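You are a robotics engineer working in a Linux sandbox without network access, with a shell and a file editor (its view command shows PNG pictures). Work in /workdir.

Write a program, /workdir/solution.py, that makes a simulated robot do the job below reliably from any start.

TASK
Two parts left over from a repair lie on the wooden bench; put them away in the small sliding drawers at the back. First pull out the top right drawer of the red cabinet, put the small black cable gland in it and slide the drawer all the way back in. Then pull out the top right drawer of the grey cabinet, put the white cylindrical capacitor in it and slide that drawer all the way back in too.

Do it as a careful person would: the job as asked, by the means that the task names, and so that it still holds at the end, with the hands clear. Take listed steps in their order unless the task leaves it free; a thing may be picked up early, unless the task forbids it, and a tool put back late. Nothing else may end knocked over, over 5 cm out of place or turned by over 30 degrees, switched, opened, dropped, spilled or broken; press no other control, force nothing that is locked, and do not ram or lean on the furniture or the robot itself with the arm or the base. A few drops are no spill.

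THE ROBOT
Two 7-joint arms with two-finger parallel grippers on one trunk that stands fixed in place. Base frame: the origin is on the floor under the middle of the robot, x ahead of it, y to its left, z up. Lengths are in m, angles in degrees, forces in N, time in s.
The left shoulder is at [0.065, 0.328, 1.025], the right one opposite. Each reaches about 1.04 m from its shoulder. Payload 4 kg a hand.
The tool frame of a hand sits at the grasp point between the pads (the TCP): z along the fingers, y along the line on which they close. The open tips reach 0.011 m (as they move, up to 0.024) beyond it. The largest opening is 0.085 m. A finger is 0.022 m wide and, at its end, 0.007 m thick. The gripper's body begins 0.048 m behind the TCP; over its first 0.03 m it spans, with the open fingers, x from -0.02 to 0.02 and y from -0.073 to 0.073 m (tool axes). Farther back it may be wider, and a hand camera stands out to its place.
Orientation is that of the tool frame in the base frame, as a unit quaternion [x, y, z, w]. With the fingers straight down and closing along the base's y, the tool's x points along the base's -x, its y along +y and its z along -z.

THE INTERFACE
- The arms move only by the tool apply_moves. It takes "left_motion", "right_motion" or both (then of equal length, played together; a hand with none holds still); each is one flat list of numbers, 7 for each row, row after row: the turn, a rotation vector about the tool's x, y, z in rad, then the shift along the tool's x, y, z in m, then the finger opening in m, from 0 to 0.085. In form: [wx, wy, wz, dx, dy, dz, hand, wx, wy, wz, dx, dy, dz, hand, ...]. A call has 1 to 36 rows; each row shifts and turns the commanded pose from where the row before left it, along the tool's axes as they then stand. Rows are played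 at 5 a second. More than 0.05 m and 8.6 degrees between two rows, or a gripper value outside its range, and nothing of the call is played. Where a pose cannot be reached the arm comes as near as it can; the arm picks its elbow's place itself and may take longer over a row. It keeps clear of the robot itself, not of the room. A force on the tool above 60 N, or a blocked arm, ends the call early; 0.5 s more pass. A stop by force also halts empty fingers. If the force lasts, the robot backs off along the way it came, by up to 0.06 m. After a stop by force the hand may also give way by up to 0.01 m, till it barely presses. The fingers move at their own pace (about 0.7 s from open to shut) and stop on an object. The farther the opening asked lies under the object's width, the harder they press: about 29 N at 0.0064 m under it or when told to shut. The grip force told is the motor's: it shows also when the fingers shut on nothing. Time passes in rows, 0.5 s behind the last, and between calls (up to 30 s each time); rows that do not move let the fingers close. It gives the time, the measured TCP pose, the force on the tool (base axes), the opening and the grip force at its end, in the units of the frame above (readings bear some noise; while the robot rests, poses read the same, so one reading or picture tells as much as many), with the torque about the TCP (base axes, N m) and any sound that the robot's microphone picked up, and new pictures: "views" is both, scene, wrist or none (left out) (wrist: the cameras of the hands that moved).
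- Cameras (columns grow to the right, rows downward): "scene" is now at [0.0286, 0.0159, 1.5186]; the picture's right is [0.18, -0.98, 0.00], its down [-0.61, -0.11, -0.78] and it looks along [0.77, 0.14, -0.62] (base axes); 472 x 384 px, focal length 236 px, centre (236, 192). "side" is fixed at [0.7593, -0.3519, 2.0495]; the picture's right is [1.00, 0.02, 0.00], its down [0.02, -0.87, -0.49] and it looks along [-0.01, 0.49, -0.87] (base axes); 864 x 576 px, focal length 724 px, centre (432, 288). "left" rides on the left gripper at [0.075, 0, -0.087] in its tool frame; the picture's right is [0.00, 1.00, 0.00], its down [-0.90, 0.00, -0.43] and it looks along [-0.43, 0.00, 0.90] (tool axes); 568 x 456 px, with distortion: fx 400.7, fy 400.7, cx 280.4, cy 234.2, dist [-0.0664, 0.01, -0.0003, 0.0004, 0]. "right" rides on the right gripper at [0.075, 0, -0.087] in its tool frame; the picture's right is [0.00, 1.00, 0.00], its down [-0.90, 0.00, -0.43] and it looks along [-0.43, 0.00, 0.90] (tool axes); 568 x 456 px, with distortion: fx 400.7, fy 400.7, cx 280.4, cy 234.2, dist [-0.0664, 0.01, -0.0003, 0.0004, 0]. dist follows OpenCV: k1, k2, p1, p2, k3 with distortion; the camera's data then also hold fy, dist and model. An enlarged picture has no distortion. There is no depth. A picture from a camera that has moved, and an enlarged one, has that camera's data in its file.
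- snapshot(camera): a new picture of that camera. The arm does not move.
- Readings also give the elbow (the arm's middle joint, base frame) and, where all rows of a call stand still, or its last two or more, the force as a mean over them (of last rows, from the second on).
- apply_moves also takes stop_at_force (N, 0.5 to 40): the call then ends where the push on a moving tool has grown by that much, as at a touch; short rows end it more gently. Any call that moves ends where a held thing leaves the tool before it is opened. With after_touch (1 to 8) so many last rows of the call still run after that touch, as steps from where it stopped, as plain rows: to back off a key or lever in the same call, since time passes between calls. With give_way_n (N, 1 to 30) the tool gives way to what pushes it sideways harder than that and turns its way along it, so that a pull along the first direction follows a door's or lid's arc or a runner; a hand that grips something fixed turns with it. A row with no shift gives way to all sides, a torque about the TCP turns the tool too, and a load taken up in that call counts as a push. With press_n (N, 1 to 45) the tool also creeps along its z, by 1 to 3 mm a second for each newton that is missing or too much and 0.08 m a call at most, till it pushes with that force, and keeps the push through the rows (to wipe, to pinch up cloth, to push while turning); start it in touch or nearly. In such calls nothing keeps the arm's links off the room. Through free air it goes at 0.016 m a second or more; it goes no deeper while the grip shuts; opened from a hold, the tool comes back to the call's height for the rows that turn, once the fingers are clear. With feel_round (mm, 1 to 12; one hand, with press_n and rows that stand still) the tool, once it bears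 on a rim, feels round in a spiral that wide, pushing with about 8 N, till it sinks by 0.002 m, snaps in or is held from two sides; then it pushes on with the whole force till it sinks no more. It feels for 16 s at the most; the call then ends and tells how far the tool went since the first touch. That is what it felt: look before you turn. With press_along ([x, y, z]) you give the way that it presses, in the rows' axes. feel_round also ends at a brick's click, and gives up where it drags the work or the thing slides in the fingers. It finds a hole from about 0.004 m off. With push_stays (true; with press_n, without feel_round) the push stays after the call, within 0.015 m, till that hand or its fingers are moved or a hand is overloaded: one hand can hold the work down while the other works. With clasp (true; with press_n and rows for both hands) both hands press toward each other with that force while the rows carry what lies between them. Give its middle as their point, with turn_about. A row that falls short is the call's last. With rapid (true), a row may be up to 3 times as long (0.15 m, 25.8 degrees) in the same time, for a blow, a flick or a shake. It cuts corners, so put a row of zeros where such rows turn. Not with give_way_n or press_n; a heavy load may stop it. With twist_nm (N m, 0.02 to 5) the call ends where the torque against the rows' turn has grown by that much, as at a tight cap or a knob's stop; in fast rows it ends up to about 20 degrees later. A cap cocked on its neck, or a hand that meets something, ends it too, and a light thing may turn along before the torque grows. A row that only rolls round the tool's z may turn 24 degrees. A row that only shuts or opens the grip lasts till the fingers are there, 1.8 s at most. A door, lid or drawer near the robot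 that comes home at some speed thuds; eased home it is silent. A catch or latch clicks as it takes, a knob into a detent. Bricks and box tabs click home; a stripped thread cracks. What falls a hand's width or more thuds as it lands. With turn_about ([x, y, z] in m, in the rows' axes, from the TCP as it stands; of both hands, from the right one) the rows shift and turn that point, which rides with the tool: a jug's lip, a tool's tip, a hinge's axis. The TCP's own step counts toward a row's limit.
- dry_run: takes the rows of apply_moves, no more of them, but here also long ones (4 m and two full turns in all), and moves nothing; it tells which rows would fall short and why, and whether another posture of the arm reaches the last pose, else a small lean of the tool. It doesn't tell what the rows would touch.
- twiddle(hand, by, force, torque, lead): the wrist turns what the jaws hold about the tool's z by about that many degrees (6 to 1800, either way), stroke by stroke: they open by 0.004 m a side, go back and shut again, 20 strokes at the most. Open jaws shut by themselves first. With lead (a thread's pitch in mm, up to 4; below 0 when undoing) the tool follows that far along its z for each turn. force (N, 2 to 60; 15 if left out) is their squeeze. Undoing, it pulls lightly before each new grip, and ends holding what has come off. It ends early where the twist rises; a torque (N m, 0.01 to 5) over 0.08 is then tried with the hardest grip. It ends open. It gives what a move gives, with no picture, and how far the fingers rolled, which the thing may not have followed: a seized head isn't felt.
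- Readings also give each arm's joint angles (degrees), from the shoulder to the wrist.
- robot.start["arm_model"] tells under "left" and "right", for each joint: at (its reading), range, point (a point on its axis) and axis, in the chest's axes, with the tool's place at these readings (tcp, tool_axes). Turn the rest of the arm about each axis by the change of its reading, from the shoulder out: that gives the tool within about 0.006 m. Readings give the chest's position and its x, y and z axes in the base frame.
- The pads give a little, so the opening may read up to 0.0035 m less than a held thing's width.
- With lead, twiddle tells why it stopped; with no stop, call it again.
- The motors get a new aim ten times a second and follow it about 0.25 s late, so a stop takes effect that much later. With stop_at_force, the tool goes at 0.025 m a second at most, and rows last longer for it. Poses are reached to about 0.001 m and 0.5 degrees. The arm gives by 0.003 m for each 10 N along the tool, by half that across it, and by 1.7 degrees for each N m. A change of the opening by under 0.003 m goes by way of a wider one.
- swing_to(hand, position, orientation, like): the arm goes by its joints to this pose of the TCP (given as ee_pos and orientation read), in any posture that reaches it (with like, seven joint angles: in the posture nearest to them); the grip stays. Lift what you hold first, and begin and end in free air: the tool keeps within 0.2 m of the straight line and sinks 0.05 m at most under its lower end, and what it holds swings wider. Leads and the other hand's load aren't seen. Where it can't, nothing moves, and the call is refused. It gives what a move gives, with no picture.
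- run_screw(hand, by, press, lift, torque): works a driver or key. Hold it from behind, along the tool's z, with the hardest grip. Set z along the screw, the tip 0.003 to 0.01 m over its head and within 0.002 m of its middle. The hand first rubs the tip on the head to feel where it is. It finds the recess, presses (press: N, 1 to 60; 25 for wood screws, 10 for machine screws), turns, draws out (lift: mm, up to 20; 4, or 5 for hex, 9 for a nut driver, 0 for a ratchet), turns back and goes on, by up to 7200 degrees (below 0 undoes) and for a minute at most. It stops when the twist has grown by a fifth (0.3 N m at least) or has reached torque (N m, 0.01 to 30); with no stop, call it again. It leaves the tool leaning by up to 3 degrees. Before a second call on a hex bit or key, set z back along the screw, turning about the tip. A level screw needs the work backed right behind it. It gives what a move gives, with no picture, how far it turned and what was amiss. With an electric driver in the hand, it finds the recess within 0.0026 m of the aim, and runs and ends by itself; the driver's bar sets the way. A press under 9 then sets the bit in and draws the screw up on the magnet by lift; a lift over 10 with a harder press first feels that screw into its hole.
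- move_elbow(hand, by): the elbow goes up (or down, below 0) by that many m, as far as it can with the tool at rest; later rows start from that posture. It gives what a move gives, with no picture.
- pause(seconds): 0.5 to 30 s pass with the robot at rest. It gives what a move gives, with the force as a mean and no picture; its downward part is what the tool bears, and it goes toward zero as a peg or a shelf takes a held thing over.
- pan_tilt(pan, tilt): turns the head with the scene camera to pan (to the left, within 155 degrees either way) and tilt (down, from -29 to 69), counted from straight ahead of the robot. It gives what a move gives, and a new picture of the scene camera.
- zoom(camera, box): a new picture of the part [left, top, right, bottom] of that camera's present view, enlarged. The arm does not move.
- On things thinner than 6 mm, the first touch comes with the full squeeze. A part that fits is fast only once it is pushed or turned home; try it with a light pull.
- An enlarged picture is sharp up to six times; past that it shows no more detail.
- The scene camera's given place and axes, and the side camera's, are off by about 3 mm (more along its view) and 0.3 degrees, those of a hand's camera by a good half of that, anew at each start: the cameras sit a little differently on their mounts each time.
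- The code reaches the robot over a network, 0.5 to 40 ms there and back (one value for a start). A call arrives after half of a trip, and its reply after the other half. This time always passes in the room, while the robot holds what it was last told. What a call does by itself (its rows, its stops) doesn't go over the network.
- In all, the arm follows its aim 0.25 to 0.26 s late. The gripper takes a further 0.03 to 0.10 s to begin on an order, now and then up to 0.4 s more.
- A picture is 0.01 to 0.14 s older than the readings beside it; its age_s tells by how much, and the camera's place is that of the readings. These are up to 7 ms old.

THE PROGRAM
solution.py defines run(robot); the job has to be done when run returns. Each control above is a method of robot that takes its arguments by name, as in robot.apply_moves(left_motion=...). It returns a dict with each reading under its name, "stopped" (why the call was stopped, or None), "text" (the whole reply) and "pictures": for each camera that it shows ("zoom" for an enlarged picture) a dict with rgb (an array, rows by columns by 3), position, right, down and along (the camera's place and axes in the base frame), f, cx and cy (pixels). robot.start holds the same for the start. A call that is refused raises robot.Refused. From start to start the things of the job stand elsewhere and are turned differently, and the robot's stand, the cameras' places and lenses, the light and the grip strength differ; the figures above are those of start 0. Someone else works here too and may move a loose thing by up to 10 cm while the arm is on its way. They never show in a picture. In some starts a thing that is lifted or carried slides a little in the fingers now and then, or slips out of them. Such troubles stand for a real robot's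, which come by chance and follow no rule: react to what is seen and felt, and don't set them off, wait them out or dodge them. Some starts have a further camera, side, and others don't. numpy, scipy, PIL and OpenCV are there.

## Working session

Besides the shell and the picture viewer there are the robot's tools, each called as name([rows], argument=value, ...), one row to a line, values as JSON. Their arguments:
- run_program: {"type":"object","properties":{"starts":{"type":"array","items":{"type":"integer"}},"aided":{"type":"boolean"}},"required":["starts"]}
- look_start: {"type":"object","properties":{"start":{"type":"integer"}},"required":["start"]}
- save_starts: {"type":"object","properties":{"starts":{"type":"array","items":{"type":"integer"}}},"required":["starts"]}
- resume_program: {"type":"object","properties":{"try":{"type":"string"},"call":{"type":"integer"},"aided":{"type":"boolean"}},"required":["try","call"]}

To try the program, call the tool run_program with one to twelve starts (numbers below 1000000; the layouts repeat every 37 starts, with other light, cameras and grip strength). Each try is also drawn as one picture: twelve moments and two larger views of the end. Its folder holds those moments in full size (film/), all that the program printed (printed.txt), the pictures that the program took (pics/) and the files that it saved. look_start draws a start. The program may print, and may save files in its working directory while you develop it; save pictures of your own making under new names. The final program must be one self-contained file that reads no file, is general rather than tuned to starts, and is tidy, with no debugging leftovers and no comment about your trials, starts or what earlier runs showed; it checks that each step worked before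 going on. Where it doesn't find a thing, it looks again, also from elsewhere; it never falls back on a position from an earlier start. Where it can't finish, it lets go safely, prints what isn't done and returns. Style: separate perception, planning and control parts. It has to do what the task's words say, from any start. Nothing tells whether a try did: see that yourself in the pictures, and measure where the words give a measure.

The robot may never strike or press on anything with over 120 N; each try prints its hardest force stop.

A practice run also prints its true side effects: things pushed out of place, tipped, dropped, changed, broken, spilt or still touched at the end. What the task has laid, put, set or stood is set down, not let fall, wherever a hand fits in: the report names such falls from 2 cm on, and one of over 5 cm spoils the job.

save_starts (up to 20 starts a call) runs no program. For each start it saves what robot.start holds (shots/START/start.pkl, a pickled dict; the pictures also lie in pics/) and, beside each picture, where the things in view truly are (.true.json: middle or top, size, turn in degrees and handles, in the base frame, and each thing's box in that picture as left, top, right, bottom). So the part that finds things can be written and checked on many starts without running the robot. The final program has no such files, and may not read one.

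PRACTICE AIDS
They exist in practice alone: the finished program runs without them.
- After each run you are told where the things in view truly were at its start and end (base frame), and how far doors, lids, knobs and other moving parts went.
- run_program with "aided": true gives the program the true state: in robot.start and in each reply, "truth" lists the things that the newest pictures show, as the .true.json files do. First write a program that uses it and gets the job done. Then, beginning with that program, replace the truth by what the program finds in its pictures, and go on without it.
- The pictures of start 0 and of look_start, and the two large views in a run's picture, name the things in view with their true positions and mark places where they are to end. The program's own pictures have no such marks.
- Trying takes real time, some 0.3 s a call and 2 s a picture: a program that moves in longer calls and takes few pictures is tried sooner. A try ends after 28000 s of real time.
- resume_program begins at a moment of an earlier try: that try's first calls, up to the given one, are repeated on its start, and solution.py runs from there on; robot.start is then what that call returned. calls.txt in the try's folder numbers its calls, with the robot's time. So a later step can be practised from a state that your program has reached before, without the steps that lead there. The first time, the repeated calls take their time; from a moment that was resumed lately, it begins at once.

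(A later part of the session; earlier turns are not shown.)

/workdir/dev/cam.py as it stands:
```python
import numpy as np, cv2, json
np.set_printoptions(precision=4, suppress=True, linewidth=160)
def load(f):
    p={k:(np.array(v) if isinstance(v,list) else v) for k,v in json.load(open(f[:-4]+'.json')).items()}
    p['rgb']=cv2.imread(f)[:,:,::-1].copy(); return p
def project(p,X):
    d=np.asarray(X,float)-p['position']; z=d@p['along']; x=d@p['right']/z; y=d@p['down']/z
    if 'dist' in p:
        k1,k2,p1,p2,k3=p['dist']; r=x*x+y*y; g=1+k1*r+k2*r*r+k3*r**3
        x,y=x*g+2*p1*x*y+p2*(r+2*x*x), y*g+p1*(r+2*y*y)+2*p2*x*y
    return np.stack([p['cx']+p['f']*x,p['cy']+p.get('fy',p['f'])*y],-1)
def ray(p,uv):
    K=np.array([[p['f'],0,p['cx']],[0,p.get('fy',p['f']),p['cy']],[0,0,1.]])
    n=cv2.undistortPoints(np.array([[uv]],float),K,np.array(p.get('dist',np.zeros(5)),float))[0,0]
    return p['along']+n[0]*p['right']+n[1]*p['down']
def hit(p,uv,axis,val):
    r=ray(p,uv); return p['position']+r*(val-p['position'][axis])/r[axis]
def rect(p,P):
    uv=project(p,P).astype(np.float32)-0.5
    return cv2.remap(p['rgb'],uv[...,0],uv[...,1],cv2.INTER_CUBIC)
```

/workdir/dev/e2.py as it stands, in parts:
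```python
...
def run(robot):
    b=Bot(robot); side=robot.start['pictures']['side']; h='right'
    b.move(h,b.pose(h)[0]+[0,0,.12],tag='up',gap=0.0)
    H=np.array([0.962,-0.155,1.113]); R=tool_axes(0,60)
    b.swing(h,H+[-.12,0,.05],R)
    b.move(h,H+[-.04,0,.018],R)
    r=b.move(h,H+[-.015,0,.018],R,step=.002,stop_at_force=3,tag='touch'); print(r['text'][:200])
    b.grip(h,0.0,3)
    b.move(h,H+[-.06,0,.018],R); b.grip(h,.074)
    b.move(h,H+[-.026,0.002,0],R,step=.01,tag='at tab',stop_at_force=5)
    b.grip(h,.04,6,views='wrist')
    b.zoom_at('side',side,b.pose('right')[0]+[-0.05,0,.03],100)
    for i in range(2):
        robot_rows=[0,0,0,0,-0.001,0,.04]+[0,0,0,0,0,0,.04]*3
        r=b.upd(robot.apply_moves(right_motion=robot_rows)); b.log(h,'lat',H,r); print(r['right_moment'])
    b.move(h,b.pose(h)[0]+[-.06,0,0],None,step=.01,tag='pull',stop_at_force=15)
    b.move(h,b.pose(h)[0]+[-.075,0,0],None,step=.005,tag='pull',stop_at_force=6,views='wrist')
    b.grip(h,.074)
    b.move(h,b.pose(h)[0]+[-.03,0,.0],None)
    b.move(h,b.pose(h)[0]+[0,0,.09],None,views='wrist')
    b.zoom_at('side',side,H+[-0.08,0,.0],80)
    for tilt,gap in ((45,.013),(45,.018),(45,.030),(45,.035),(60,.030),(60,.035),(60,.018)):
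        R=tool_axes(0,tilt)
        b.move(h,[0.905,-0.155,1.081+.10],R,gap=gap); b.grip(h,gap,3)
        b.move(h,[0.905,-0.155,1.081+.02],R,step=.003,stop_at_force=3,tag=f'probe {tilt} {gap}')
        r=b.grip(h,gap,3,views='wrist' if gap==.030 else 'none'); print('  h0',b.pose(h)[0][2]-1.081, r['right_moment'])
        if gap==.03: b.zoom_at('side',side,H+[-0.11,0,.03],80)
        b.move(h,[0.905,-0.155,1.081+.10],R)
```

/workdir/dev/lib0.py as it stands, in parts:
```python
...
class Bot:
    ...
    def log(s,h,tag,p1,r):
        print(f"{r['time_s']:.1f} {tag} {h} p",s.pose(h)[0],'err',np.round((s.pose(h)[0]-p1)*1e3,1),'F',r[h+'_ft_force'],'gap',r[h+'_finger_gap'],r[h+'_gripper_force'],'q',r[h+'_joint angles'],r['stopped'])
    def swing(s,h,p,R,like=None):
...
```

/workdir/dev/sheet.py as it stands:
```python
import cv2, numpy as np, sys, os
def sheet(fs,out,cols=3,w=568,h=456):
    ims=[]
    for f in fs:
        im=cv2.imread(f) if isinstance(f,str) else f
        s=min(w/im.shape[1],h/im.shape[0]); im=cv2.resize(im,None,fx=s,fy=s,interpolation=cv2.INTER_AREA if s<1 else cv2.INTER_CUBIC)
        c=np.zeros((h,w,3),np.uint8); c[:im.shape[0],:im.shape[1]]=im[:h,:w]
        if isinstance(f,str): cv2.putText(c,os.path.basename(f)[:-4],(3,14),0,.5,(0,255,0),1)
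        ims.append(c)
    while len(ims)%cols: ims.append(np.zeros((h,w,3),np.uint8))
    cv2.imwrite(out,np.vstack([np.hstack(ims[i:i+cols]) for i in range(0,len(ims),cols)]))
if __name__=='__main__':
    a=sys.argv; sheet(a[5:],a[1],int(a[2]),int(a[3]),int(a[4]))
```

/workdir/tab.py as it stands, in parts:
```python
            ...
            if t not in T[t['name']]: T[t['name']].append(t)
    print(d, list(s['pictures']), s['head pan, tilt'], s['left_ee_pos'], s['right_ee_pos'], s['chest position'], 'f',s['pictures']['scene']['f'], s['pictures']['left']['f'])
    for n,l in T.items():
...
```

View /workdir/pics/a.png

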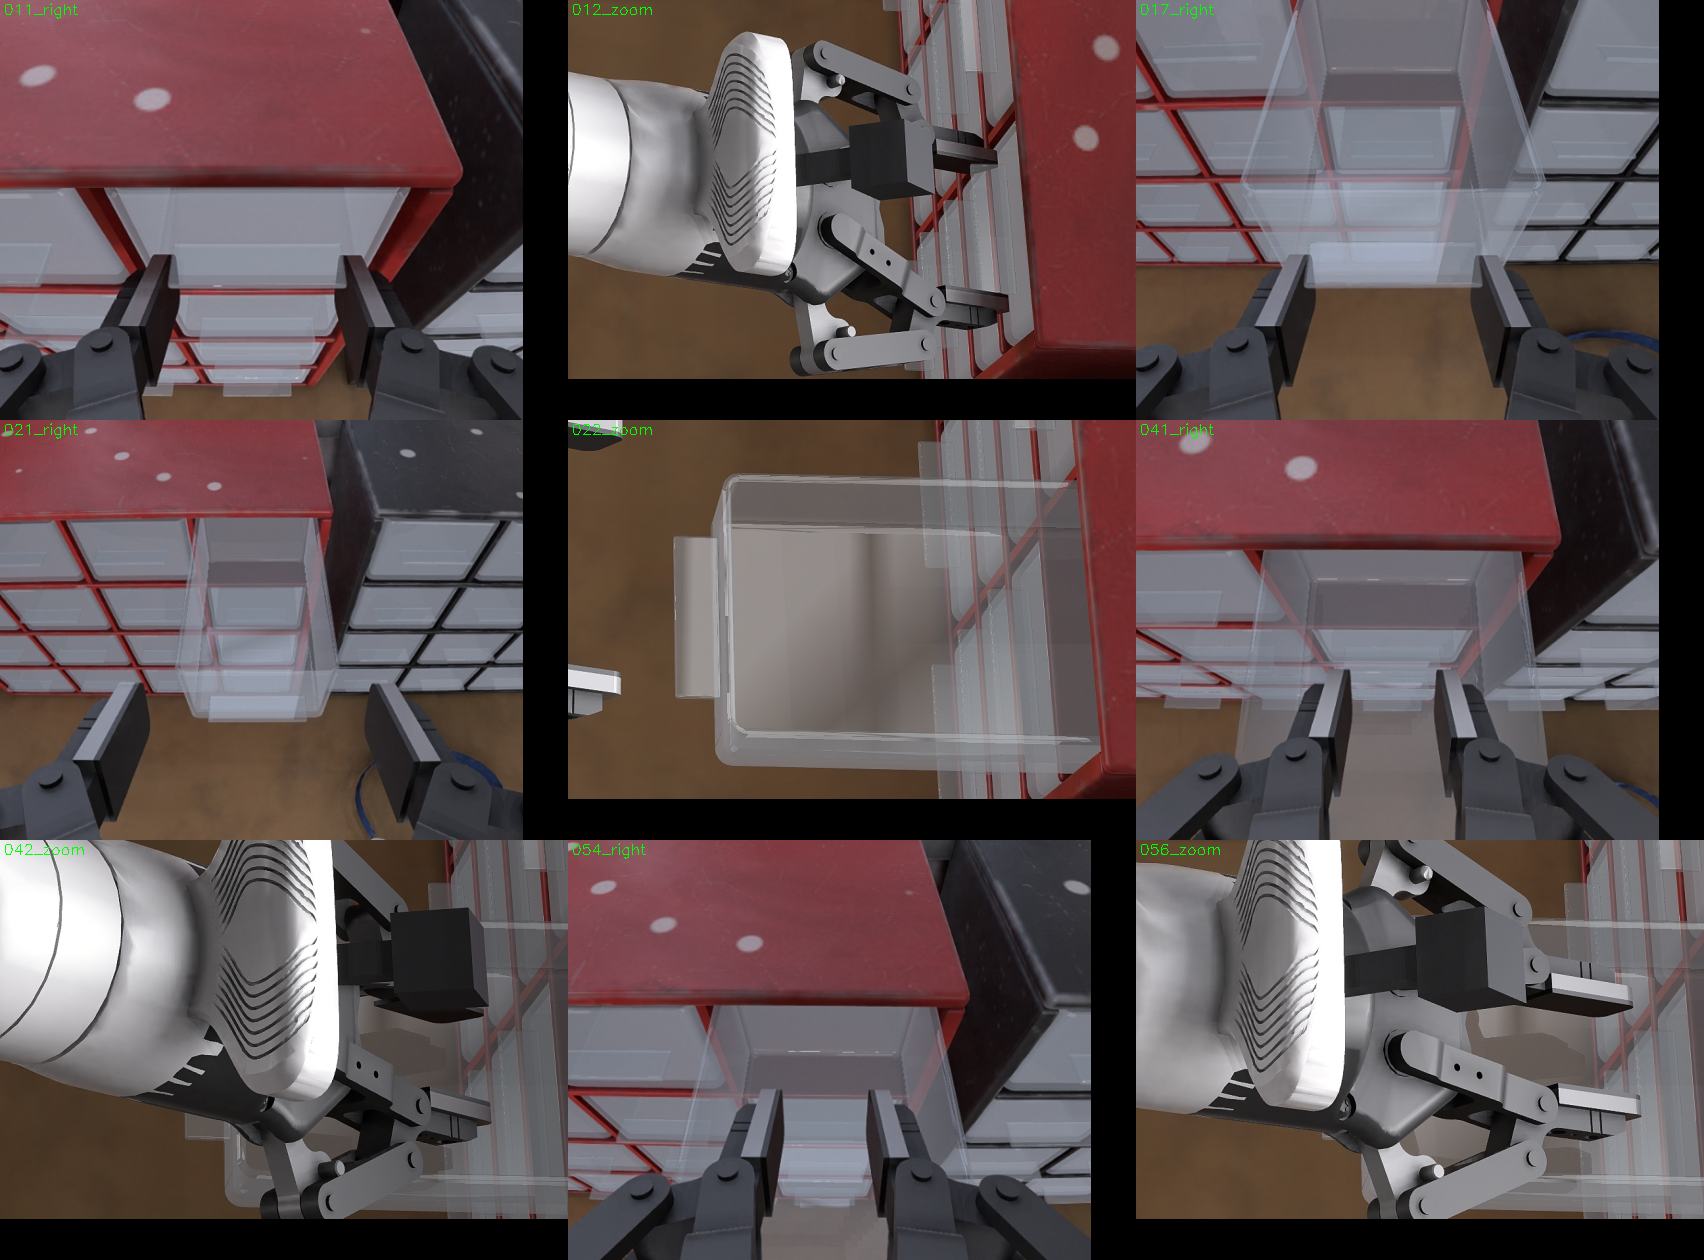

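```bash
cd /workdir/dev; python3 - <<'E'
from cam import *
p=load('../shots/0/pics/000_side.png')
for n,uv in (('plate corner',(168,253)),('plate front',(103,500)),('arm base c',(88,298)),('arm base r',(121,300)),('mast r',(12,460))):
    print(n,hit(p,np.array(uv,float),2,0.897))
for n,uv in (('bench fl',(297,11)),('bench front',(205,560))):
    print(n,hit(p,np.array(uv,float),2,0.85))
for n,uv in (('cab back',(692,274)),('cab front',(579,272)),('sill/wall',(775,300))):
    print(n,hit(p,np.array(uv,float),2,1.15))
E
cat > 0_head.py <<'E'
"""Puts a cable gland and a capacitor away in the top right drawers of two small-parts cabinets.

Lengths are in metres, angles in degrees, forces in newtons; places are in the robot's base frame.
The file has four parts: the things' shapes, perception, planning and control.
"""
from dataclasses import dataclass, replace
from itertools import product

import cv2
import numpy as np
from scipy import ndimage
from scipy.optimize import minimize
from scipy.spatial.transform import Rotation

# ======================================================================================
# Shapes of the things and of the hand
# ======================================================================================

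UP = np.array([0.0, 0.0, 1.0])
SIDES = ("left", "right")

# A cabinet holds 4 x 4 drawers. Heights count from the bench, depths from the cabinet's front.
CABINET_WIDTH, CABINET_HEIGHT, CABINET_DEPTH = 0.40, 0.30, 0.16
COLUMN_PITCH, ROW_PITCH = 0.097, 0.073
FRONT_WIDTH, FRONT_BOTTOM, FRONT_TOP, FRONT_RECESS = 0.087, 0.010, 0.075, 0.002
TOP_DRAWER_FLOOR = 0.231
# A drawer. Heights count from its floor.
DRAWER_TRAVEL, DRAWER_WIDTH, DRAWER_RIM = 0.125, 0.083, 0.060
TAB_HEIGHT, TAB_WIDTH, TAB_LENGTH = 0.032, 0.056, 0.020

FINGER_HALF_WIDTH = 0.011
FULL_OPENING = 0.085
# Balls that cover the wrist and the half-open hand: x, y, z in the tool frame, and radius.
HAND_BALLS = np.array(
    [[0, 0, z, 0.050] for z in (-0.26, -0.21, -0.16)]
    + [[0, 0, -0.105, 0.042], [0.085, 0, -0.095, 0.026], [-0.040, 0, -0.095, 0.028]]
    + [[x, s * y, z, r] for s in (-1, 1) for x, y, z, r in (
        (0.060, 0.025, -0.150, 0.028), (0, 0.052, -0.072, 0.026),
        (0, 0.048, -0.032, 0.024), (0, 0.038, 0.005, 0.014))])


class Trouble(Exception):
    """A step did not work out."""


def heading(azimuth):
    a = np.radians(azimuth)
    return np.array([np.cos(a), np.sin(a), 0.0])


def azimuth_of(vector):
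    return float(np.degrees(np.arctan2(vector[1], vector[0])))


def unit(vectors):
    return vectors / np.maximum(np.linalg.norm(vectors, axis=-1, keepdims=True), 1e-9)


def tool_axes(azimuth, tilt):
    """The tool's axes with the fingers tilted from straight down toward azimuth, camera ahead."""
    ahead, t = heading(azimuth), np.radians(tilt)
    x, z = ahead * np.cos(t) + UP * np.sin(t), ahead * np.sin(t) - UP * np.cos(t)
    return np.column_stack([x, np.cross(z, x), z])


def tip_reach(opening):
    """How far the finger tips stand beyond the TCP at this opening."""
    return float(np.sqrt(0.0575 ** 2 - (opening / 2 - 0.0055) ** 2) - 0.033)


@dataclass(frozen=True)
class Frame:
    """An upright frame on a cabinet's front: x into the cabinet, y to the left, z up."""
    origin: np.ndarray
    yaw: float

    @property
    def axes(self):
        return np.array([heading(self.yaw), heading(self.yaw + 90), UP])

    def place(self, local):
        return self.origin + np.asarray(local, float) @ self.axes

    def local(self, place):
        return (np.asarray(place, float) - self.origin) @ self.axes.T

    def moved(self, shift, turn=0.0):
        return Frame(self.place(shift), self.yaw + turn)


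@dataclass(frozen=True)
class Part:
    """A round part. Distances count along its axis from its foot."""
    name: str
    dark: bool
    profile: tuple          # (distance, radius) pairs of its outline
    middle: float           # its centre of mass
    hold_standing: float    # where the pads take it when it stands
    holds_lying: tuple      # and where they may take it when it lies
    widths: tuple           # least and greatest opening at which it is properly held
    must_lie: bool          # too tall to stand in a drawer

    @property
    def radius(self):
        return max(radius for _, radius in self.profile)

    @property
    def length(self):
        return self.profile[-1][0]


GLAND = Part("cable gland", True, ((0, 0.0113), (0.009, 0.0113), (0.034, 0.0055)),
             0.013, 0.025, (0.006,), (0.008, 0.026), False)
CAPACITOR = Part("capacitor", False, ((0, 0.0148), (0.054, 0.0148)),
                 0.027, 0.041, (0.014, 0.027, 0.040), (0.024, 0.034), True)


@dataclass(frozen=True)
class Sighting:
    """Where a part is: the middle of its foot, and the direction of its axis from there."""
    part: Part
    foot: np.ndarray
    axis: np.ndarray
    match: float = 1.0

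    @property
    def standing(self):
        return self.axis[2] > 0.7

    @property
    def centre(self):
        return self.along(self.part.middle)

    def along(self, distance):
        return self.foot + self.axis * distance

    def outline(self):
        """Points on the rims of the part."""
        first = unit(np.cross(self.axis, [0.6, 0.5, 0.62]))
        turn = np.linspace(0, 2 * np.pi, 20, endpoint=False)[:, None]
        ring = np.cos(turn) * first + np.sin(turn) * np.cross(self.axis, first)
        return np.vstack([self.along(d) + r * ring for d, r in self.part.profile])


E
cat > 2_plan.py <<'E'
# ======================================================================================
# Planning
# ======================================================================================

TAB_TILT = 60                       # of the hand when it looks at a drawer and pulls it
STATION = (-0.18, 0.0, 0.12)        # where the hand waits before a drawer, in the drawer's frame
ABOVE_DRAWER = 0.135                # height of the TCP over the floor before it goes in
HOVER = 0.075                       # height over a grasp from which the hand looks at the part
PATH_MARGIN = 0.04
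PLACE_TILTS = (35, 40, 45, 50, 55, 60, 65)
PICK_TILTS = (-15, -5, 5, 15, 25, 35, 45, 55)
TOPPLING_LEAN = 38                  # a tall part let go at this lean comes to lie


def turns(axis, degrees):
    return Rotation.from_rotvec(np.radians(degrees)[:, None] * axis).as_matrix()


class Kinematics:
    """One arm as a chain of shoulder, elbow and wrist. Postures are rows of 7 joint angles."""

    SWIVELS = np.arange(-60, 61, 12.0)

    def __init__(self, model, chest_position, chest_axes):
        to_base = np.array(chest_axes, float)
        self.limits = np.array(model["range"], float)
        self.points = np.array(model["point"]) @ to_base + chest_position
        self.axes = np.array(model["axis"]) @ to_base
        self.tcp = np.array(model["tcp"]) @ to_base + chest_position
        self.tool = (np.array(model["tool_axes"]) @ to_base).T
        points, axes, tcp, tool = self.chain(-np.array([model["at"]], float))
        self.points, self.axes, self.tcp, self.tool = points[0], unit(axes[0]), tcp[0], tool[0]
        self.straight = self.tool[:, 2]
        along = (np.vstack([self.points[[1, 3, 5]], self.tcp]) - self.points[0]) @ self.straight
        self.shoulder = self.points[0] + along[0] * self.straight
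        self.upper, self.fore, self.hand = np.diff(along)

    def chain(self, postures):
        """The joints' points and axes, the TCP and the tool's axes for each posture."""
        turn = np.tile(np.eye(3), (len(postures), 1, 1))
        shift = np.zeros((len(postures), 3))
        points, axes = [], []
        for point, axis, angles in zip(self.points, self.axes, postures.T):
            points.append(turn @ point + shift)
            axes.append(turn @ axis)
            turn = turn @ turns(unit(axis), angles)
            shift = points[-1] - turn @ point
        return np.stack(points, 1), np.stack(axes, 1), turn @ self.tcp + shift, turn @ self.tool

    def balls(self, postures):
        """Centres and radii of balls that cover the arm: 3 + 5 on its links, then the hand's."""
        points, _, tcp, tool = self.chain(np.atleast_2d(postures))
        shoulder, elbow, wrist = points[:, 1], points[:, 3], points[:, 5]
        links = [shoulder + t * (elbow - shoulder) for t in (0.4, 0.6, 0.8)]
        links += [elbow + t * (wrist - elbow) for t in (0, 0.25, 0.5, 0.75, 1)]
        hand = tcp[:, None] + np.einsum("nij,kj->nki", tool, HAND_BALLS[:, :3])
        radii = np.r_[0.06, 0.065, 0.07, 0.075, 0.065, 0.055, 0.055, 0.06, HAND_BALLS[:, 3]]
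        return np.concatenate([np.stack(links, 1), hand], 1), radii

    def stretch(self, position, axes):
        """The distance from shoulder to wrist as a share of the greatest."""
        wrist = position - self.hand * axes[:, 2]
        return np.linalg.norm(wrist - self.shoulder) / (self.upper + self.fore)

    def solve(self, position, axes):
        """Postures for a tool pose, one for each swivel of the elbow and branch; with swivels."""
        swivel, shoulder_sign, wrist_sign = np.array(list(product(self.SWIVELS, (1, -1), (1, -1)))).T
        line = position - self.hand * axes[:, 2] - self.shoulder
        span, way = np.linalg.norm(line), unit(line)
        cos = np.clip((self.upper ** 2 + span ** 2 - self.fore ** 2) / (2 * self.upper * span), -1, 1)
        top = unit(UP - way * way[2])
        upper = cos * way + np.sqrt(1 - cos ** 2) * (turns(way, swivel) @ top)
        aims = (upper, unit(line - self.upper * upper), np.tile(axes[:, 2], (len(swivel), 1)))
        frame, angles = np.tile(np.eye(3), (len(swivel), 1, 1)), []
        for joint, aim, sign in zip((0, 2, 4), aims, (shoulder_sign, np.ones(len(swivel)), wrist_sign)):
            local = np.einsum("nji,nj->ni", frame, aim)
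            bend = sign[:, None] * np.cross(self.axes[joint + 1], self.straight)
            roll = self.angle(bend, local, self.axes[joint])
            pitch = sign * np.degrees(np.arccos(np.clip(local @ self.straight, -1, 1)))
            frame = frame @ turns(self.axes[joint], roll) @ turns(self.axes[joint + 1], pitch)
            angles += [roll, pitch]
        local = np.einsum("nji,j->ni", frame, axes[:, 0])
        angles.append(self.angle(self.tool[:, 0], local, self.axes[6]))
        return np.column_stack(angles), swivel

    @staticmethod
    def angle(start, end, axis):
        return np.degrees(np.arctan2(np.cross(start, end) @ axis, np.sum(start * end, -1)))

    def slack(self, postures):
        """How far each posture keeps from the joints' ends."""
        return np.minimum(postures - self.limits[:, 0], self.limits[:, 1] - postures).min(-1)


def box_distance(points, low, high):
    beyond = np.maximum(np.subtract(low, points), np.subtract(points, high))
    return np.linalg.norm(np.maximum(beyond, 0), axis=-1) + np.minimum(beyond.max(-1), 0)


class Room:
    """What the arms have to keep clear of."""

    def __init__(self, level):
        self.level = level          # the hand and forearm stay above this height
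        self.row = None             # a frame on the cabinets' front, at the bench's height
        self.open_drawers = {}
        self.clutter = None
        self.parts = {}

    def set_clutter(self, heights):
        """Takes the heights of the things on the bench, on the grid of BENCH_X by BENCH_Y."""
        layers = np.arange(0, 0.5, BENCH_CELL)
        free = layers >= heights[:, :, None]
        self.clutter = ndimage.distance_transform_edt(free) * BENCH_CELL - BENCH_CELL / 2

    def to_things(self, points, ignored=None):
        """Distances from points to the loose things."""
        distance = np.full(points.shape[:-1], 1.0)
        if self.clutter is not None:
            cells = (self.row.local(points) - [BENCH_X[0], BENCH_Y[0], 0]) / BENCH_CELL
            distance = ndimage.map_coordinates(self.clutter, np.moveaxis(cells, -1, 0), order=1, cval=1.0)
        for part, seen in self.parts.items():
            if part is not ignored:
                for spot in np.linspace(0.2, 0.9, 3) * part.length:
                    gap = np.linalg.norm(points - seen.along(spot), axis=-1) - part.radius
                    distance = np.minimum(distance, gap)
        return distance

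    def to_furniture(self, points):
        """Distances from points to the cabinets, the wall behind them and any open drawer."""
        if self.row is None:
            return np.full(points.shape[:-1], 1.0)
        local = self.row.local(points)
        distance = np.minimum(box_distance(local, (-TAB_LENGTH, -5, -5), (5, 5, CABINET_HEIGHT)),
                              CABINET_DEPTH - local[..., 0])
        for drawer in self.open_drawers.values():
            low = (-DRAWER_TRAVEL - TAB_LENGTH, -FRONT_WIDTH / 2, 0)
            high = (0, FRONT_WIDTH / 2, DRAWER_RIM)
            distance = np.minimum(distance, box_distance(drawer.local(points), low, high))
        return distance


@dataclass(frozen=True)
class Grasp:
    side: str
    position: np.ndarray
    azimuth: float
    tilt: float
    held: Sighting          # the part in the tool frame
    posture: np.ndarray = None

    @property
    def axes(self):
        return tool_axes(self.azimuth, self.tilt)

    def poses(self):
        return [(self.position + HOVER * UP, self.axes), (self.position, self.axes)]


@dataclass(frozen=True)
class Release:
    """How a held part goes into a drawer: the hand's tilt and the TCP in the drawer's frame."""
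    tilt: float
    spot: np.ndarray
    fall: float

    def poses(self, drawer):
        axes = tool_axes(drawer.yaw, self.tilt)
        above = (self.spot[0], 0, ABOVE_DRAWER)
        return [(drawer.place(above), axes), (drawer.place(self.spot), axes)]


def drawer_poses(drawer):
    """The station before a drawer, and the two ends of the pull."""
    axes = tool_axes(drawer.yaw, TAB_TILT)
    spots = (STATION, (STATION[0], 0, TAB_HEIGHT), (-0.02, 0, TAB_HEIGHT))
    return [(drawer.place(spot), axes) for spot in spots]


def grasp_at(side, seen, azimuth, tilt, hold):
    """The grasp that closes the pads' lowest corner on the part's axis, at hold from its foot."""
    axes, tip = tool_axes(azimuth, tilt), tip_reach(seen.part.widths[1])
    pad = np.array([-0.006 * np.clip(tilt / 30, -1, 1), 0, tip - (0.006 if seen.standing else 0.007)])
    position = seen.along(hold) - axes @ pad
    held = replace(seen, foot=(seen.foot - position) @ axes, axis=seen.axis @ axes)
    return Grasp(side, position, azimuth, tilt, held)


def release_for(held, tilt):
    """Where to let go of a held part at this tilt, or None if it would not come to rest well.

    The finger linkage is wider than the drawer, so its rim limits how deep the hand goes.
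    """
    part, axes = held.part, tool_axes(0, tilt)
    hung = replace(held, foot=axes @ held.foot, axis=axes @ held.axis)
    outline = hung.outline()
    lean = np.degrees(np.arccos(abs(hung.axis[2])))
    if part.must_lie and lean < TOPPLING_LEAN:
        return None
    height = max(0.0535 + (tilt - 45) * 0.00042, -outline[:, 2].min())
    depth = min(-0.060, -0.022 - outline[:, 0].max())
    if depth < -0.080 or depth + outline[:, 0].min() < 0.015 - DRAWER_TRAVEL:
        return None
    resting = part.middle if lean < 25 and hung.axis[2] > 0 else part.radius
    return Release(tilt, np.array([depth, 0, height]), height + hung.centre[2] - resting)


class Planner:
    """Chooses hands, grasps, postures and paths that keep clear of the room and the robot."""

    def __init__(self, start, room):
        self.room = room
        self.chest = np.array(start["chest position"])
        self.arms = {side: Kinematics(start["arm_model"][side], self.chest, start["chest axes"])
                     for side in SIDES}
        self.postures = {side: np.array(start[side + "_joint angles"]) for side in SIDES}

    def clearance(self, side, postures, ignored=None, working=False, alone=False):
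        """The arm's least distance from anything, for each posture.

        A working hand is meant to come near the furniture. With alone, the other arm is left out.
        """
        centres, radii = self.arms[side].balls(postures)
        distance = self.room.to_things(centres, ignored)
        fixed = self.room.to_furniture(centres)
        fixed[:, 3:] = np.minimum(fixed[:, 3:], centres[:, 3:, 2] - self.room.level)
        if working:
            fixed[:, 8:] += PATH_MARGIN
        distance = np.minimum(distance, fixed)
        local = centres - self.chest
        trunk = np.minimum(box_distance(local, (-0.12, -0.42, -1), (0.14, 0.42, -0.125)),
                           box_distance(local, (-0.10, -0.07, -1), (0.07, 0.07, 0.56)))
        distance = np.minimum(distance, trunk)
        own = np.concatenate([centres[:, :2], np.tile(self.arms[side].shoulder, (len(centres), 1, 1)),
                              np.tile(self.arms[side].shoulder - 0.07 * UP, (len(centres), 1, 1))], 1)
        to_own = np.linalg.norm(centres[:, 7:, None] - own[:, None], axis=-1).min(-1) - 0.055
        distance[:, 7:] = np.minimum(distance[:, 7:], to_own)
        if not alone:
            other = SIDES[1 - SIDES.index(side)]
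            their_centres, their_radii = self.arms[other].balls(self.postures[other])
            to_other = np.linalg.norm(centres[:, :, None] - their_centres[0], axis=-1) - their_radii
            distance = np.minimum(distance, to_other.min(-1))
        return (distance - radii).min(-1)

    def posture_for(self, side, poses, ignored=None):
        """The best posture at the first pose from which the hand can go on through the others.

        Returns its cost and the posture, or None.
        """
        arm = self.arms[side]
        stretches = [arm.stretch(*pose) for pose in poses]
        if max(stretches) > 0.982 or min(stretches) < 0.36:
            return None
        solved = [arm.solve(*pose) for pose in poses]
        postures, swivel = np.stack([postures for postures, _ in solved]), solved[0][1]
        slack = arm.slack(postures).min(0)
        sweep = np.ptp(postures, axis=0).max(-1)
        usable = (slack > 5) & (sweep < 90)
        if not usable.any():
            return None
        postures, swivel, slack, sweep = postures[:, usable], swivel[usable], slack[usable], sweep[usable]
        clearance = np.min([self.clearance(side, at, ignored, working=i > 0, alone=True)
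                            for i, at in enumerate(postures)], 0)
        cost = (3 * np.clip(1 - clearance / 0.06, 0, None) ** 2 + np.clip(1 - slack / 25, 0, 1)
                + 0.5 * (swivel / 60) ** 2 + (sweep / 90) ** 2
                + 0.5 * np.clip(1 - np.abs(postures[..., 5]).min(0) / 20, 0, 1)
                + np.linalg.norm(postures[0] - self.postures[side], axis=-1) / 300
                + 10 * max(max(stretches) - 0.93, 0) + 3 * max(0.5 - min(stretches), 0))
        cost[clearance < 0.004] = np.inf
        best = np.argmin(cost)
        return (cost[best], postures[0, best]) if np.isfinite(cost[best]) else None

    def parking(self, side):
        """A pose beside the trunk, high and out of the head's view."""
        azimuth = 100 if side == "left" else -100
        position = self.arms[side].shoulder + 0.60 * heading(azimuth) + 0.25 * UP
        return position, tool_axes(azimuth, 45)

    def hand_for(self, drawer):
        """The hand that works this drawer best."""
        options = {side: self.posture_for(side, drawer_poses(drawer)) for side in SIDES}
        options = {side: option[0] for side, option in options.items() if option}
        if not options:
            raise Trouble("neither hand reaches the drawer")
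        return min(options, key=options.get)

    def grasp_options(self, side, seen):
        if seen.standing:
            azimuths, holds = np.arange(-180, 180, 15.0), (seen.part.hold_standing,)
        else:
            azimuths, holds = azimuth_of(seen.axis) + np.array([0, 180]), seen.part.holds_lying
        return [[grasp_at(side, seen, azimuth, tilt, hold) for azimuth in azimuths]
                for tilt, hold in product(PICK_TILTS, holds)]

    def ranked(self, grasps, extra_cost):
        """The reachable ones of these grasps with their postures and costs."""
        for grasp in grasps:
            option = self.posture_for(grasp.side, grasp.poses(), grasp.held.part)
            if option:
                yield option[0] + extra_cost, replace(grasp, posture=option[1])

    def placing_costs(self, side, drawer):
        """The cost of going into the drawer at each tilt that this hand can do it with."""
        costs = {}
        for tilt in PLACE_TILTS:
            option = self.posture_for(side, Release(tilt, np.array([-0.06, 0, 0.055]), 0).poses(drawer))
            if option:
                costs[tilt] = option[0]
        return costs

    @staticmethod
    def best_release(held, costs):
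        """The cost and the way of releasing a held part that lets it fall least, or None."""
        releases = [release_for(held, tilt) for tilt in costs]
        options = [(0.5 * costs[r.tilt] + 60 * r.fall + 150 * max(r.fall - 0.018, 0), r)
                   for r in releases if r and r.fall < 0.04]
        return min(options, key=lambda option: option[0], default=None)

    def grasps_for_drawer(self, seen, drawer):
        """Grasps with which the part can be put into the drawer, the best first."""
        options = []
        for side in SIDES:
            costs = self.placing_costs(side, drawer)
            for alike in self.grasp_options(side, seen) if costs else ():
                for group in ([alike] if seen.standing else [[grasp] for grasp in alike]):
                    release = self.best_release(group[0].held, costs)
                    if release:
                        options += self.ranked(group, release[0])
        return sorted(options, key=lambda option: option[0])

    def path(self, side, goal, ignored=None):
        """Postures that lead from the arm's present one to goal on clear straight stretches."""
        arm, start = self.arms[side], self.postures[side]
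        ends = self.clearance(side, np.array([start, goal]), ignored)

        def clear(corners, margin):
            steps = np.vstack([np.linspace(a, b, int(np.abs(b - a).max() / 3) + 2)
                               for a, b in zip(corners, corners[1:])])
            from_ends = np.abs(steps[:, None] - np.array([start, goal])).max(-1)
            needed = np.minimum(margin, (ends - 0.003 + 0.001 * from_ends).min(-1))
            return np.all(self.clearance(side, steps, ignored) >= needed)

        random = np.random.default_rng(0)
        routes = [[start, goal]]
        for shares, spread in product(((0.5,), (0.25,), (0.75,), (0.2, 0.8)), (10, 20, 35)):
            for _ in range(40):
                vias = [start + share * (goal - start) + random.normal(0, spread, 7) for share in shares]
                if arm.slack(np.array(vias)).min() > 5:
                    routes.append([start, *vias, goal])
        routes.sort(key=lambda corners: np.linalg.norm(np.diff(corners, axis=0), axis=1).sum())
        for margin in (PATH_MARGIN, PATH_MARGIN / 2):
            for corners in routes:
                if clear(corners, margin):
                    return corners
        raise Trouble("no clear path for the %s arm" % side)


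E
cat > tplan.py <<'E'
import pickle, json, time, sys
BENCH="""
BENCH_CELL = 0.0125
BENCH_X = np.arange(-0.75, 0.001, BENCH_CELL)
BENCH_Y = np.arange(-1.0, 1.3, BENCH_CELL)
"""
exec(open('0_head.py').read()+BENCH+open('2_plan.py').read())
np.set_printoptions(precision=3, suppress=True, linewidth=170)
def truth(i):
    T={}
    for t in json.load(open(f'../shots/{i}/pics/000_scene.true.json'))['things']: T.setdefault(t['name'],t)
    return T
def setup(i):
    s=pickle.load(open(f'../shots/{i}/start.pkl','rb')); T=truth(i)
    D={}
    for k,n in (('red','third'),('grey','second')):
        t=T[n+' top right small parts cabinet drawer']; yaw=azimuth_of(-np.array(t['axis']))
        D[k]=Frame(np.array(t['handles'][0]),yaw).moved((0.008,0,-TAB_HEIGHT))
    room=Room(0.85); room.row=D['red'].moved((0,1.5*COLUMN_PITCH,-TOP_DRAWER_FLOOR))
    X,Y=np.meshgrid(BENCH_X,BENCH_Y,indexing='ij'); H=np.zeros(X.shape)
    for x,y in ((-.37,-.2945),(-.402,-.4375)): H[(np.abs(X-x)<.08)&(np.abs(Y-y)<.06)]=.29
    room.set_clutter(H)
    S={p:Sighting(p,np.array([*T[p.name]['centre'][:2],0.85]),UP) for p in (GLAND,CAPACITOR)}
    room.parts=dict(S)
    return s,D,room,S
if __name__=='__main__':
  for i in [0,1,3,4,6,8,15,18,20,21,22]:
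    s,D,room,S=setup(i); P=Planner(s,room)
    if i==0:
        k=P.arms['right']; print(k.shoulder,k.upper,k.fore,k.hand,k.straight)
        print(k.chain(np.array([[34.4,56,57.1,47.3,-49.5,32.9,6.2]]))[2],'meas 0.9366 -0.1554 1.1116')
        q,sw=k.solve(np.array([.8,-.155,1.2]),tool_axes(0,60)); c=k.chain(q); print('ik err',np.abs(c[2]-[.8,-.155,1.2]).max(),np.abs(c[3]-tool_axes(0,60)).max())
    for side in SIDES:
        P.postures[side]=P.posture_for(side,[P.parking(side)])[1]
    if i==0: print('park',P.postures)
    for k,p in (('red',GLAND),('grey',CAPACITOR)):
        t=time.time(); side=P.hand_for(D[k]); c,q=P.posture_for(side,drawer_poses(D[k])); park=P.postures[side]
        n=len(P.path(side,q)); P.postures[side]=q; room.open_drawers={k:D[k]}
        o=P.grasps_for_drawer(S[p],D[k])
        if o:
            g=o[0][1]; r=P.best_release(g.held,P.placing_costs(g.side,D[k]))[1]
            print(i,k,side,round(c,1),q.round(),n,'|',len(o),round(o[0][0],1),g.side,g.azimuth,g.tilt,g.posture.round(),len(P.path(g.side,g.posture,p)),'rel',r.tilt,r.spot[[0,2]],round(r.fall,3),round(time.time()-t,1))
        else: print(i,k,side,'NO GRASP')
        P.postures[side]=park; room.open_drawers={}
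E
python3 tplan.py
```

```text
plate corner [0.2473 0.3601 0.897 ]
plate front [ 0.2375 -0.097   0.897 ]
arm base c [0.1218 0.261  0.897 ]
arm base r [0.1825 0.2583 0.897 ]
mast r [ 0.0754 -0.0373  0.897 ]
bench fl [0.3993 1.0843 0.85  ]
bench front [ 0.399  -0.1751  0.85  ]
cab back [1.1216 0.1857 1.15  ]
cab front [0.9591 0.1853 1.15  ]
sill/wall [1.2322 0.1456 1.15  ]
[ 0.06  -0.33   1.025] 0.4207433876293317 0.3143945571955348 0.3095002000000001 [-0. -0.  1.]
[[ 0.937 -0.156  1.112]] meas 0.9366 -0.1554 1.1116
ik err 0.023315493619089384 1.7447202741771584e-05
park {'left': array([ 50.22 , -11.845, 140.251,  70.305,  14.463,  55.898,  -9.481]), 'right': array([ 50.262, -11.837, 140.297,  70.286,  14.451,  55.924,  -9.467])}
0 red right 1.9 [  7.  26. -23.  75.  58.  35. -59.] 2 | 29 2.2 right 30.0 45 [ 41.  45. -17.  73.  56.  30. -61.] 3 rel 55 [-0.06   0.058] 0.018 0.4
0 grey left 2.0 [-24.  26. -48.  81.  63.  31. -52.] 2 | 82 2.6 left -15.0 15 [ 27.  35. -19.  73.  20.  61. -35.] 2 rel 55 [-0.072  0.058] 0.02 0.6
1 red left 2.0 [ 62.  38. -17.  53.  69.  77. -82.] 3 | 313 1.8 right 30.0 25 [ 61.  24.  27. 100. -13.  34.   2.] 3 rel 35 [-0.06   0.049] 0.007 2.9Traceback (most recent call last):
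  File "/workdir/dev/tplan.py", line 38, in <module>
    n=len(P.path(side,q)); P.postures[side]=q; room.open_drawers={k:D[k]}
          ~~~~~~^^^^^^^^
  File "<string>", line 503, in path
Trouble: no clear path for the right arm
```

```bash
cd /workdir/dev; python3 - <<'E'
s=open('2_plan.py').read()
a=s.index('    def solve(self, position, axes):'); b=s.index('    @staticmethod\n    def angle')
s=s[:a]+'''    def solve(self, position, axes):
        """Postures for a tool pose, one for each row of BRANCHES."""
        wrists = np.tile(position - self.hand * axes[:, 2], (len(self.BRANCHES), 1))
        rough = self.solve_without_offsets(wrists, axes)
        return self.solve_without_offsets(wrists + position - self.chain(rough)[2], axes)

    def solve_without_offsets(self, wrists, axes):
        swivel, shoulder_sign, wrist_sign = self.BRANCHES.T
        line = wrists - self.shoulder
        span, way = np.linalg.norm(line, axis=1, keepdims=True), unit(line)
        cos = np.clip((self.upper ** 2 + span ** 2 - self.fore ** 2) / (2 * self.upper * span), -1, 1)
        outward = np.einsum("nij,nj->ni", turns(way, swivel), unit(UP - way * way[:, 2:]))
        upper = cos * way + np.sqrt(1 - cos ** 2) * outward
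        aims = (upper, unit(line - self.upper * upper), np.tile(axes[:, 2], (len(line), 1)))
        frame, angles = np.tile(np.eye(3), (len(line), 1, 1)), []
        for joint, aim, sign in zip((0, 2, 4), aims, (shoulder_sign, np.ones(len(line)), wrist_sign)):
            local = np.einsum("nji,nj->ni", frame, aim)
            bend = sign[:, None] * np.cross(self.axes[joint + 1], self.straight)
            roll = self.angle(bend, local, self.axes[joint])
            pitch = sign * np.degrees(np.arccos(np.clip(local @ self.straight, -1, 1)))
            frame = frame @ turns(self.axes[joint], roll) @ turns(self.axes[joint + 1], pitch)
            angles += [roll, pitch]
        local = np.einsum("nji,j->ni", frame, axes[:, 0])
        return np.column_stack(angles + [self.angle(self.tool[:, 0], local, self.axes[6])])

'''+s[b:]
s=s.replace('''    SWIVELS = np.arange(-60, 61, 12.0)
''','''    # The elbow's swivel from its highest place, and the signs of the shoulder's and wrist's bends.
    BRANCHES = np.array(list(product(np.arange(-60, 61, 12.0), (1, -1), (1, -1))))
''')
s=s.replace('''        solved = [arm.solve(*pose) for pose in poses]
        postures, swivel = np.stack([postures for postures, _ in solved]), solved[0][1]
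''','''        postures, swivel = np.stack([arm.solve(*pose) for pose in poses]), arm.BRANCHES[:, 0]
''')
s=s.replace('''        trunk = np.minimum(box_distance(local, (-0.12, -0.42, -1), (0.14, 0.42, -0.125)),
                           box_distance(local, (-0.10, -0.07, -1), (0.07, 0.07, 0.56)))
        distance = np.minimum(distance, trunk)
        own = np.concatenate([centres[:, :2], np.tile(self.arms[side].shoulder, (len(centres), 1, 1)),
                              np.tile(self.arms[side].shoulder - 0.07 * UP, (len(centres), 1, 1))], 1)
        to_own = np.linalg.norm(centres[:, 7:, None] - own[:, None], axis=-1).min(-1) - 0.055
        distance[:, 7:] = np.minimum(distance[:, 7:], to_own)
''','''        distance = np.minimum(distance, box_distance(local, (-0.10, -0.07, -1), (0.07, 0.07, 0.56)))
        to_upper_arm = np.linalg.norm(centres[:, 7:, None] - centres[:, None, :2], axis=-1).min(-1)
        to_bases = [box_distance(centres[:, 7:] - arm.shoulder, -UP, 0 * UP) for arm in self.arms.values()]
        distance[:, 7:] = np.minimum(distance[:, 7:], np.min([to_upper_arm, *to_bases], 0) - 0.055)
''')
s=s.replace('''        local = centres - self.chest
        distance = np.minimum(distance, box_distance(local, (-0.10, -0.07, -1), (0.07, 0.07, 0.56)))
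''','''        to_mast = box_distance(centres - self.chest, (-0.10, -0.07, -1), (0.07, 0.07, 0.56))
        distance = np.minimum(distance, to_mast)
''')
s=s.replace('''        options = {side: option[0] for side, option in options.items() if option}
''','''        options = {side: option[0] + 10 * np.linalg.norm(drawer.origin - self.arms[side].shoulder)
                   for side, option in options.items() if option}
''')
s=s.replace('''    def grasps_for_drawer(self, seen, drawer):
        """Grasps with which the part can be put into the drawer, the best first."""''','''    def grasps_for_drawer(self, seen, drawer, preferred):
        """Costs and grasps with which the part can be put into the drawer, the best first."""''')
s=s.replace("options += self.ranked(group, release[0])","options += self.ranked(group, release[0] + (side != preferred))")
open('2_plan.py','w').write(s)
t=open('tplan.py').read().replace("q,sw=k.solve","q=k.solve").replace("S[p],D[k])\n","S[p],D[k],side)\n")
open('tplan.py','w').write(t)
E
python3 tplan.py
```

```text
[ 0.06  -0.33   1.025] 0.4207433876293317 0.3143945571955348 0.3095002000000001 [-0. -0.  1.]
[[ 0.937 -0.156  1.112]] meas 0.9366 -0.1554 1.1116
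ik err 0.001155948046832389 1.76997675689905e-05
park {'left': array([ 45.289, -11.468, 138.831,  71.186,  11.55 ,  55.186,  -5.464]), 'right': array([ 45.33 , -11.465, 138.884,  71.191,  11.538,  55.184,  -5.448])}
0 red right 2.0 [ 21.  25.   0.  75.  41.  28. -48.] 2 | 29 2.2 right 15.0 45 [ 55.  48.   0.  65.  46.  39. -69.] 3 rel 55 [-0.06   0.058] 0.018 0.4
0 grey left 2.0 [ 47.  30.  67.  83. -62.  31.  40.] 2 | 82 2.6 left -60.0 15 [ 42.  35.  19.  73. -21.  62.  41.] 3 rel 55 [-0.072  0.058] 0.02 0.9
1 red right 2.8 [112. -25.  54. 116.  82.  62. -86.] 2 | 310 1.7 right -15.0 35 [ 56.  29.  -0.  94.  43.  53. -97.] 2 rel 35 [-0.06   0.049] 0.006 3.3
1 grey left 2.7 [ -69.   24. -121.  114.   82.   58.  -83.] 2 | 153 2.3 left 45.0 -15 [  25.   27.  -50.   96.    8.   59. -119.] 3 rel 35 [-0.075  0.05 ] 0.014 1.8
3 red right 2.0 [ 65.  28.  75.  89. -50.  26.  26.] 2 | 124 2.0 right 60.0 35 [ 55.  31.  22.  93. -46.  32.  55.] 3 rel 50 [-0.06   0.056] 0.015 1.3
3 grey left 1.9 [-22.  23. -54.  87.  72.  36. -65.] 2 | 6 3.6 left -30.0 25 [ 31.  51. -15.  45.  17.  60. -13.] 3 rel 65 [-0.073  0.062] 0.025 0.3
4 red right 3.2 [-146.   32. -132.  119.   74.   43.  -63.] 3 | 174 1.7 right -30.0 25 [-128.  -17. -142.  112.   13.   38.  -55.] 3 rel 35 [-0.06   0.049] 0.007 2.0
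4 grey right 1.9 [ 21.  21.  -0.  81.  62.  63. -88.] 3 | 76 2.9 right -15.0 -15 [-17.   1.   0. 120.   0.  74.   1.] 3 rel 40 [-0.077  0.051] 0.017 1.2
6 red right 2.7 [ 42. -32.  55. 116.  78.  44. -65.] 3 | 172 1.6 right -60.0 35 [ 43.  21.  31. 111.  33.  46. -96.] 2 rel 35 [-0.06   0.049] 0.006 2.1
6 grey right 1.8 [ 31.  24.  24.  77.  49.  52. -78.] 2 | 97 2.5 right 165.0 5 [   3.   12.   52.  110.   -7.   67. -143.] 3 rel 45 [-0.071  0.054] 0.015 1.6
8 red right 2.6 [-129.   24. -117.  113.   78.   42.  -71.] 3 | 170 1.7 right -60.0 25 [-114.  -15. -139.  114.   19.   54.  -96.] 2 rel 35 [-0.06   0.049] 0.007 1.9
8 grey right 1.8 [ 18.  30.   0.  66.  59.  64. -81.] 3 | 96 2.5 right -90.0 15 [ -0.  14.   0. 104.  17.  63. -98.] 3 rel 55 [-0.072  0.058] 0.02 1.4
15 red left 1.8 [  0.  21. -28.  84.  72.  70. -93.] 3 | 165 1.7 left 105.0 35 [   6.   17.    0.  114.   36.   67. -130.] 3 rel 40 [-0.06   0.051] 0.009 1.9
15 grey left 3.0 [-151.   32. -131.  118.   71.   39.  -58.] 2 | 120 2.4 left -180.0 -15 [-142.  -23. -120.  104.  -31.   54. -146.] 3 rel 35 [-0.075  0.05 ] 0.014 1.4
18 red left 1.8 [  0.  21. -28.  84.  72.  70. -93.] 3 | 104 1.9 left 150.0 45 [  49.   31.   47.  110.   -0.   88. -148.] 3 rel 40 [-0.06   0.051] 0.009 1.3
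18 grey left 3.0 [-151.   32. -131.  118.   71.   39.  -58.] 2 | 109 2.3 left 105.0 -15 [-145.  -25. -126.   99.  -37.   71.  -75.] 3 rel 35 [-0.075  0.05 ] 0.014 1.5
20 red left 1.9 [  5.  29. -21.  70.  71.  69. -86.] 3 | 165 2.1 left 105.0 35 [  12.   18.   -0.  113.   33.   70. -134.] 3 rel 50 [-0.06   0.056] 0.015 2.2
20 grey left 2.6 [-134.   24. -118.  113.   76.   38.  -67.] 2 | 94 2.4 left 120.0 -15 [ -17.   41.  -17.   61.   -3.   72. -115.] 3 rel 35 [-0.075  0.05 ] 0.014 1.5
21 red right 2.0 [ 61.  27.  78.  91. -61.  29.  40.] 2 | 82 2.0 right 30.0 35 [ 55.  37.  39.  87. -45.  33.  33.] 4 rel 50 [-0.06   0.056] 0.015 1.2
21 grey left 1.9 [  0.  20. -29.  85.  63.  33. -64.] 2 | 6 3.6 left -30.0 25 [ 31.  52. -14.  42.  16.  62. -12.] 3 rel 65 [-0.073  0.062] 0.025 0.3
22 red right 2.9 [ -98.   25. -129.  117.   74.   41.  -68.] 3 | 158 1.8 right 75.0 35 [-128.  -26. -126.  110.  114.  -62.  -69.] 2 rel 35 [-0.06   0.049] 0.006 2.8
22 grey left 2.1 [-36.  16. -97. 107.  80.  62. -91.] 2 | 205 2.2 left 45.0 -15 [  42.   35.  -40.   81.    9.   64. -124.] 3 rel 35 [-0.075  0.05 ] 0.014 2.9
```

```bash
cd /workdir/dev; python3 - <<'E'
from cam import *
import json
ims=[]
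ids=[0,1,3,4,5,6,7,8,9,10,11,12,13,14,16,17,21,22,23,24,25,26]
for i in ids:
    p=load(f'../shots/{i}/pics/000_side.png')
    T={t['name']:t for t in json.load(open(f'../shots/{i}/pics/000_side.true.json'))['things']}
    q=load(f'../shots/{i}/pics/000_scene.png')
    T={t['name']:t for t in json.load(open(f'../shots/{i}/pics/000_scene.true.json'))['things']}
    u=project(q,(np.array(T['cable gland']['centre'])+T['capacitor']['centre'])/2).astype(int)
    c=q['rgb'][u[1]-40:u[1]+40,u[0]-70:u[0]+70]
    m=np.median(c.reshape(-1,3),0)
    c=cv2.resize(np.clip(c*(110/m[0]),0,255).astype(np.uint8),None,fx=2,fy=2,interpolation=cv2.INTER_CUBIC)[:,:,::-1].copy()
    cv2.putText(c,f'{i} {m.astype(int)}',(3,12),0,.4,(0,255,0)); ims.append(c)
from sheet import sheet
sheet(ims,'../pics/a.png',6,280,160)
E
```

```text
(no output)
```

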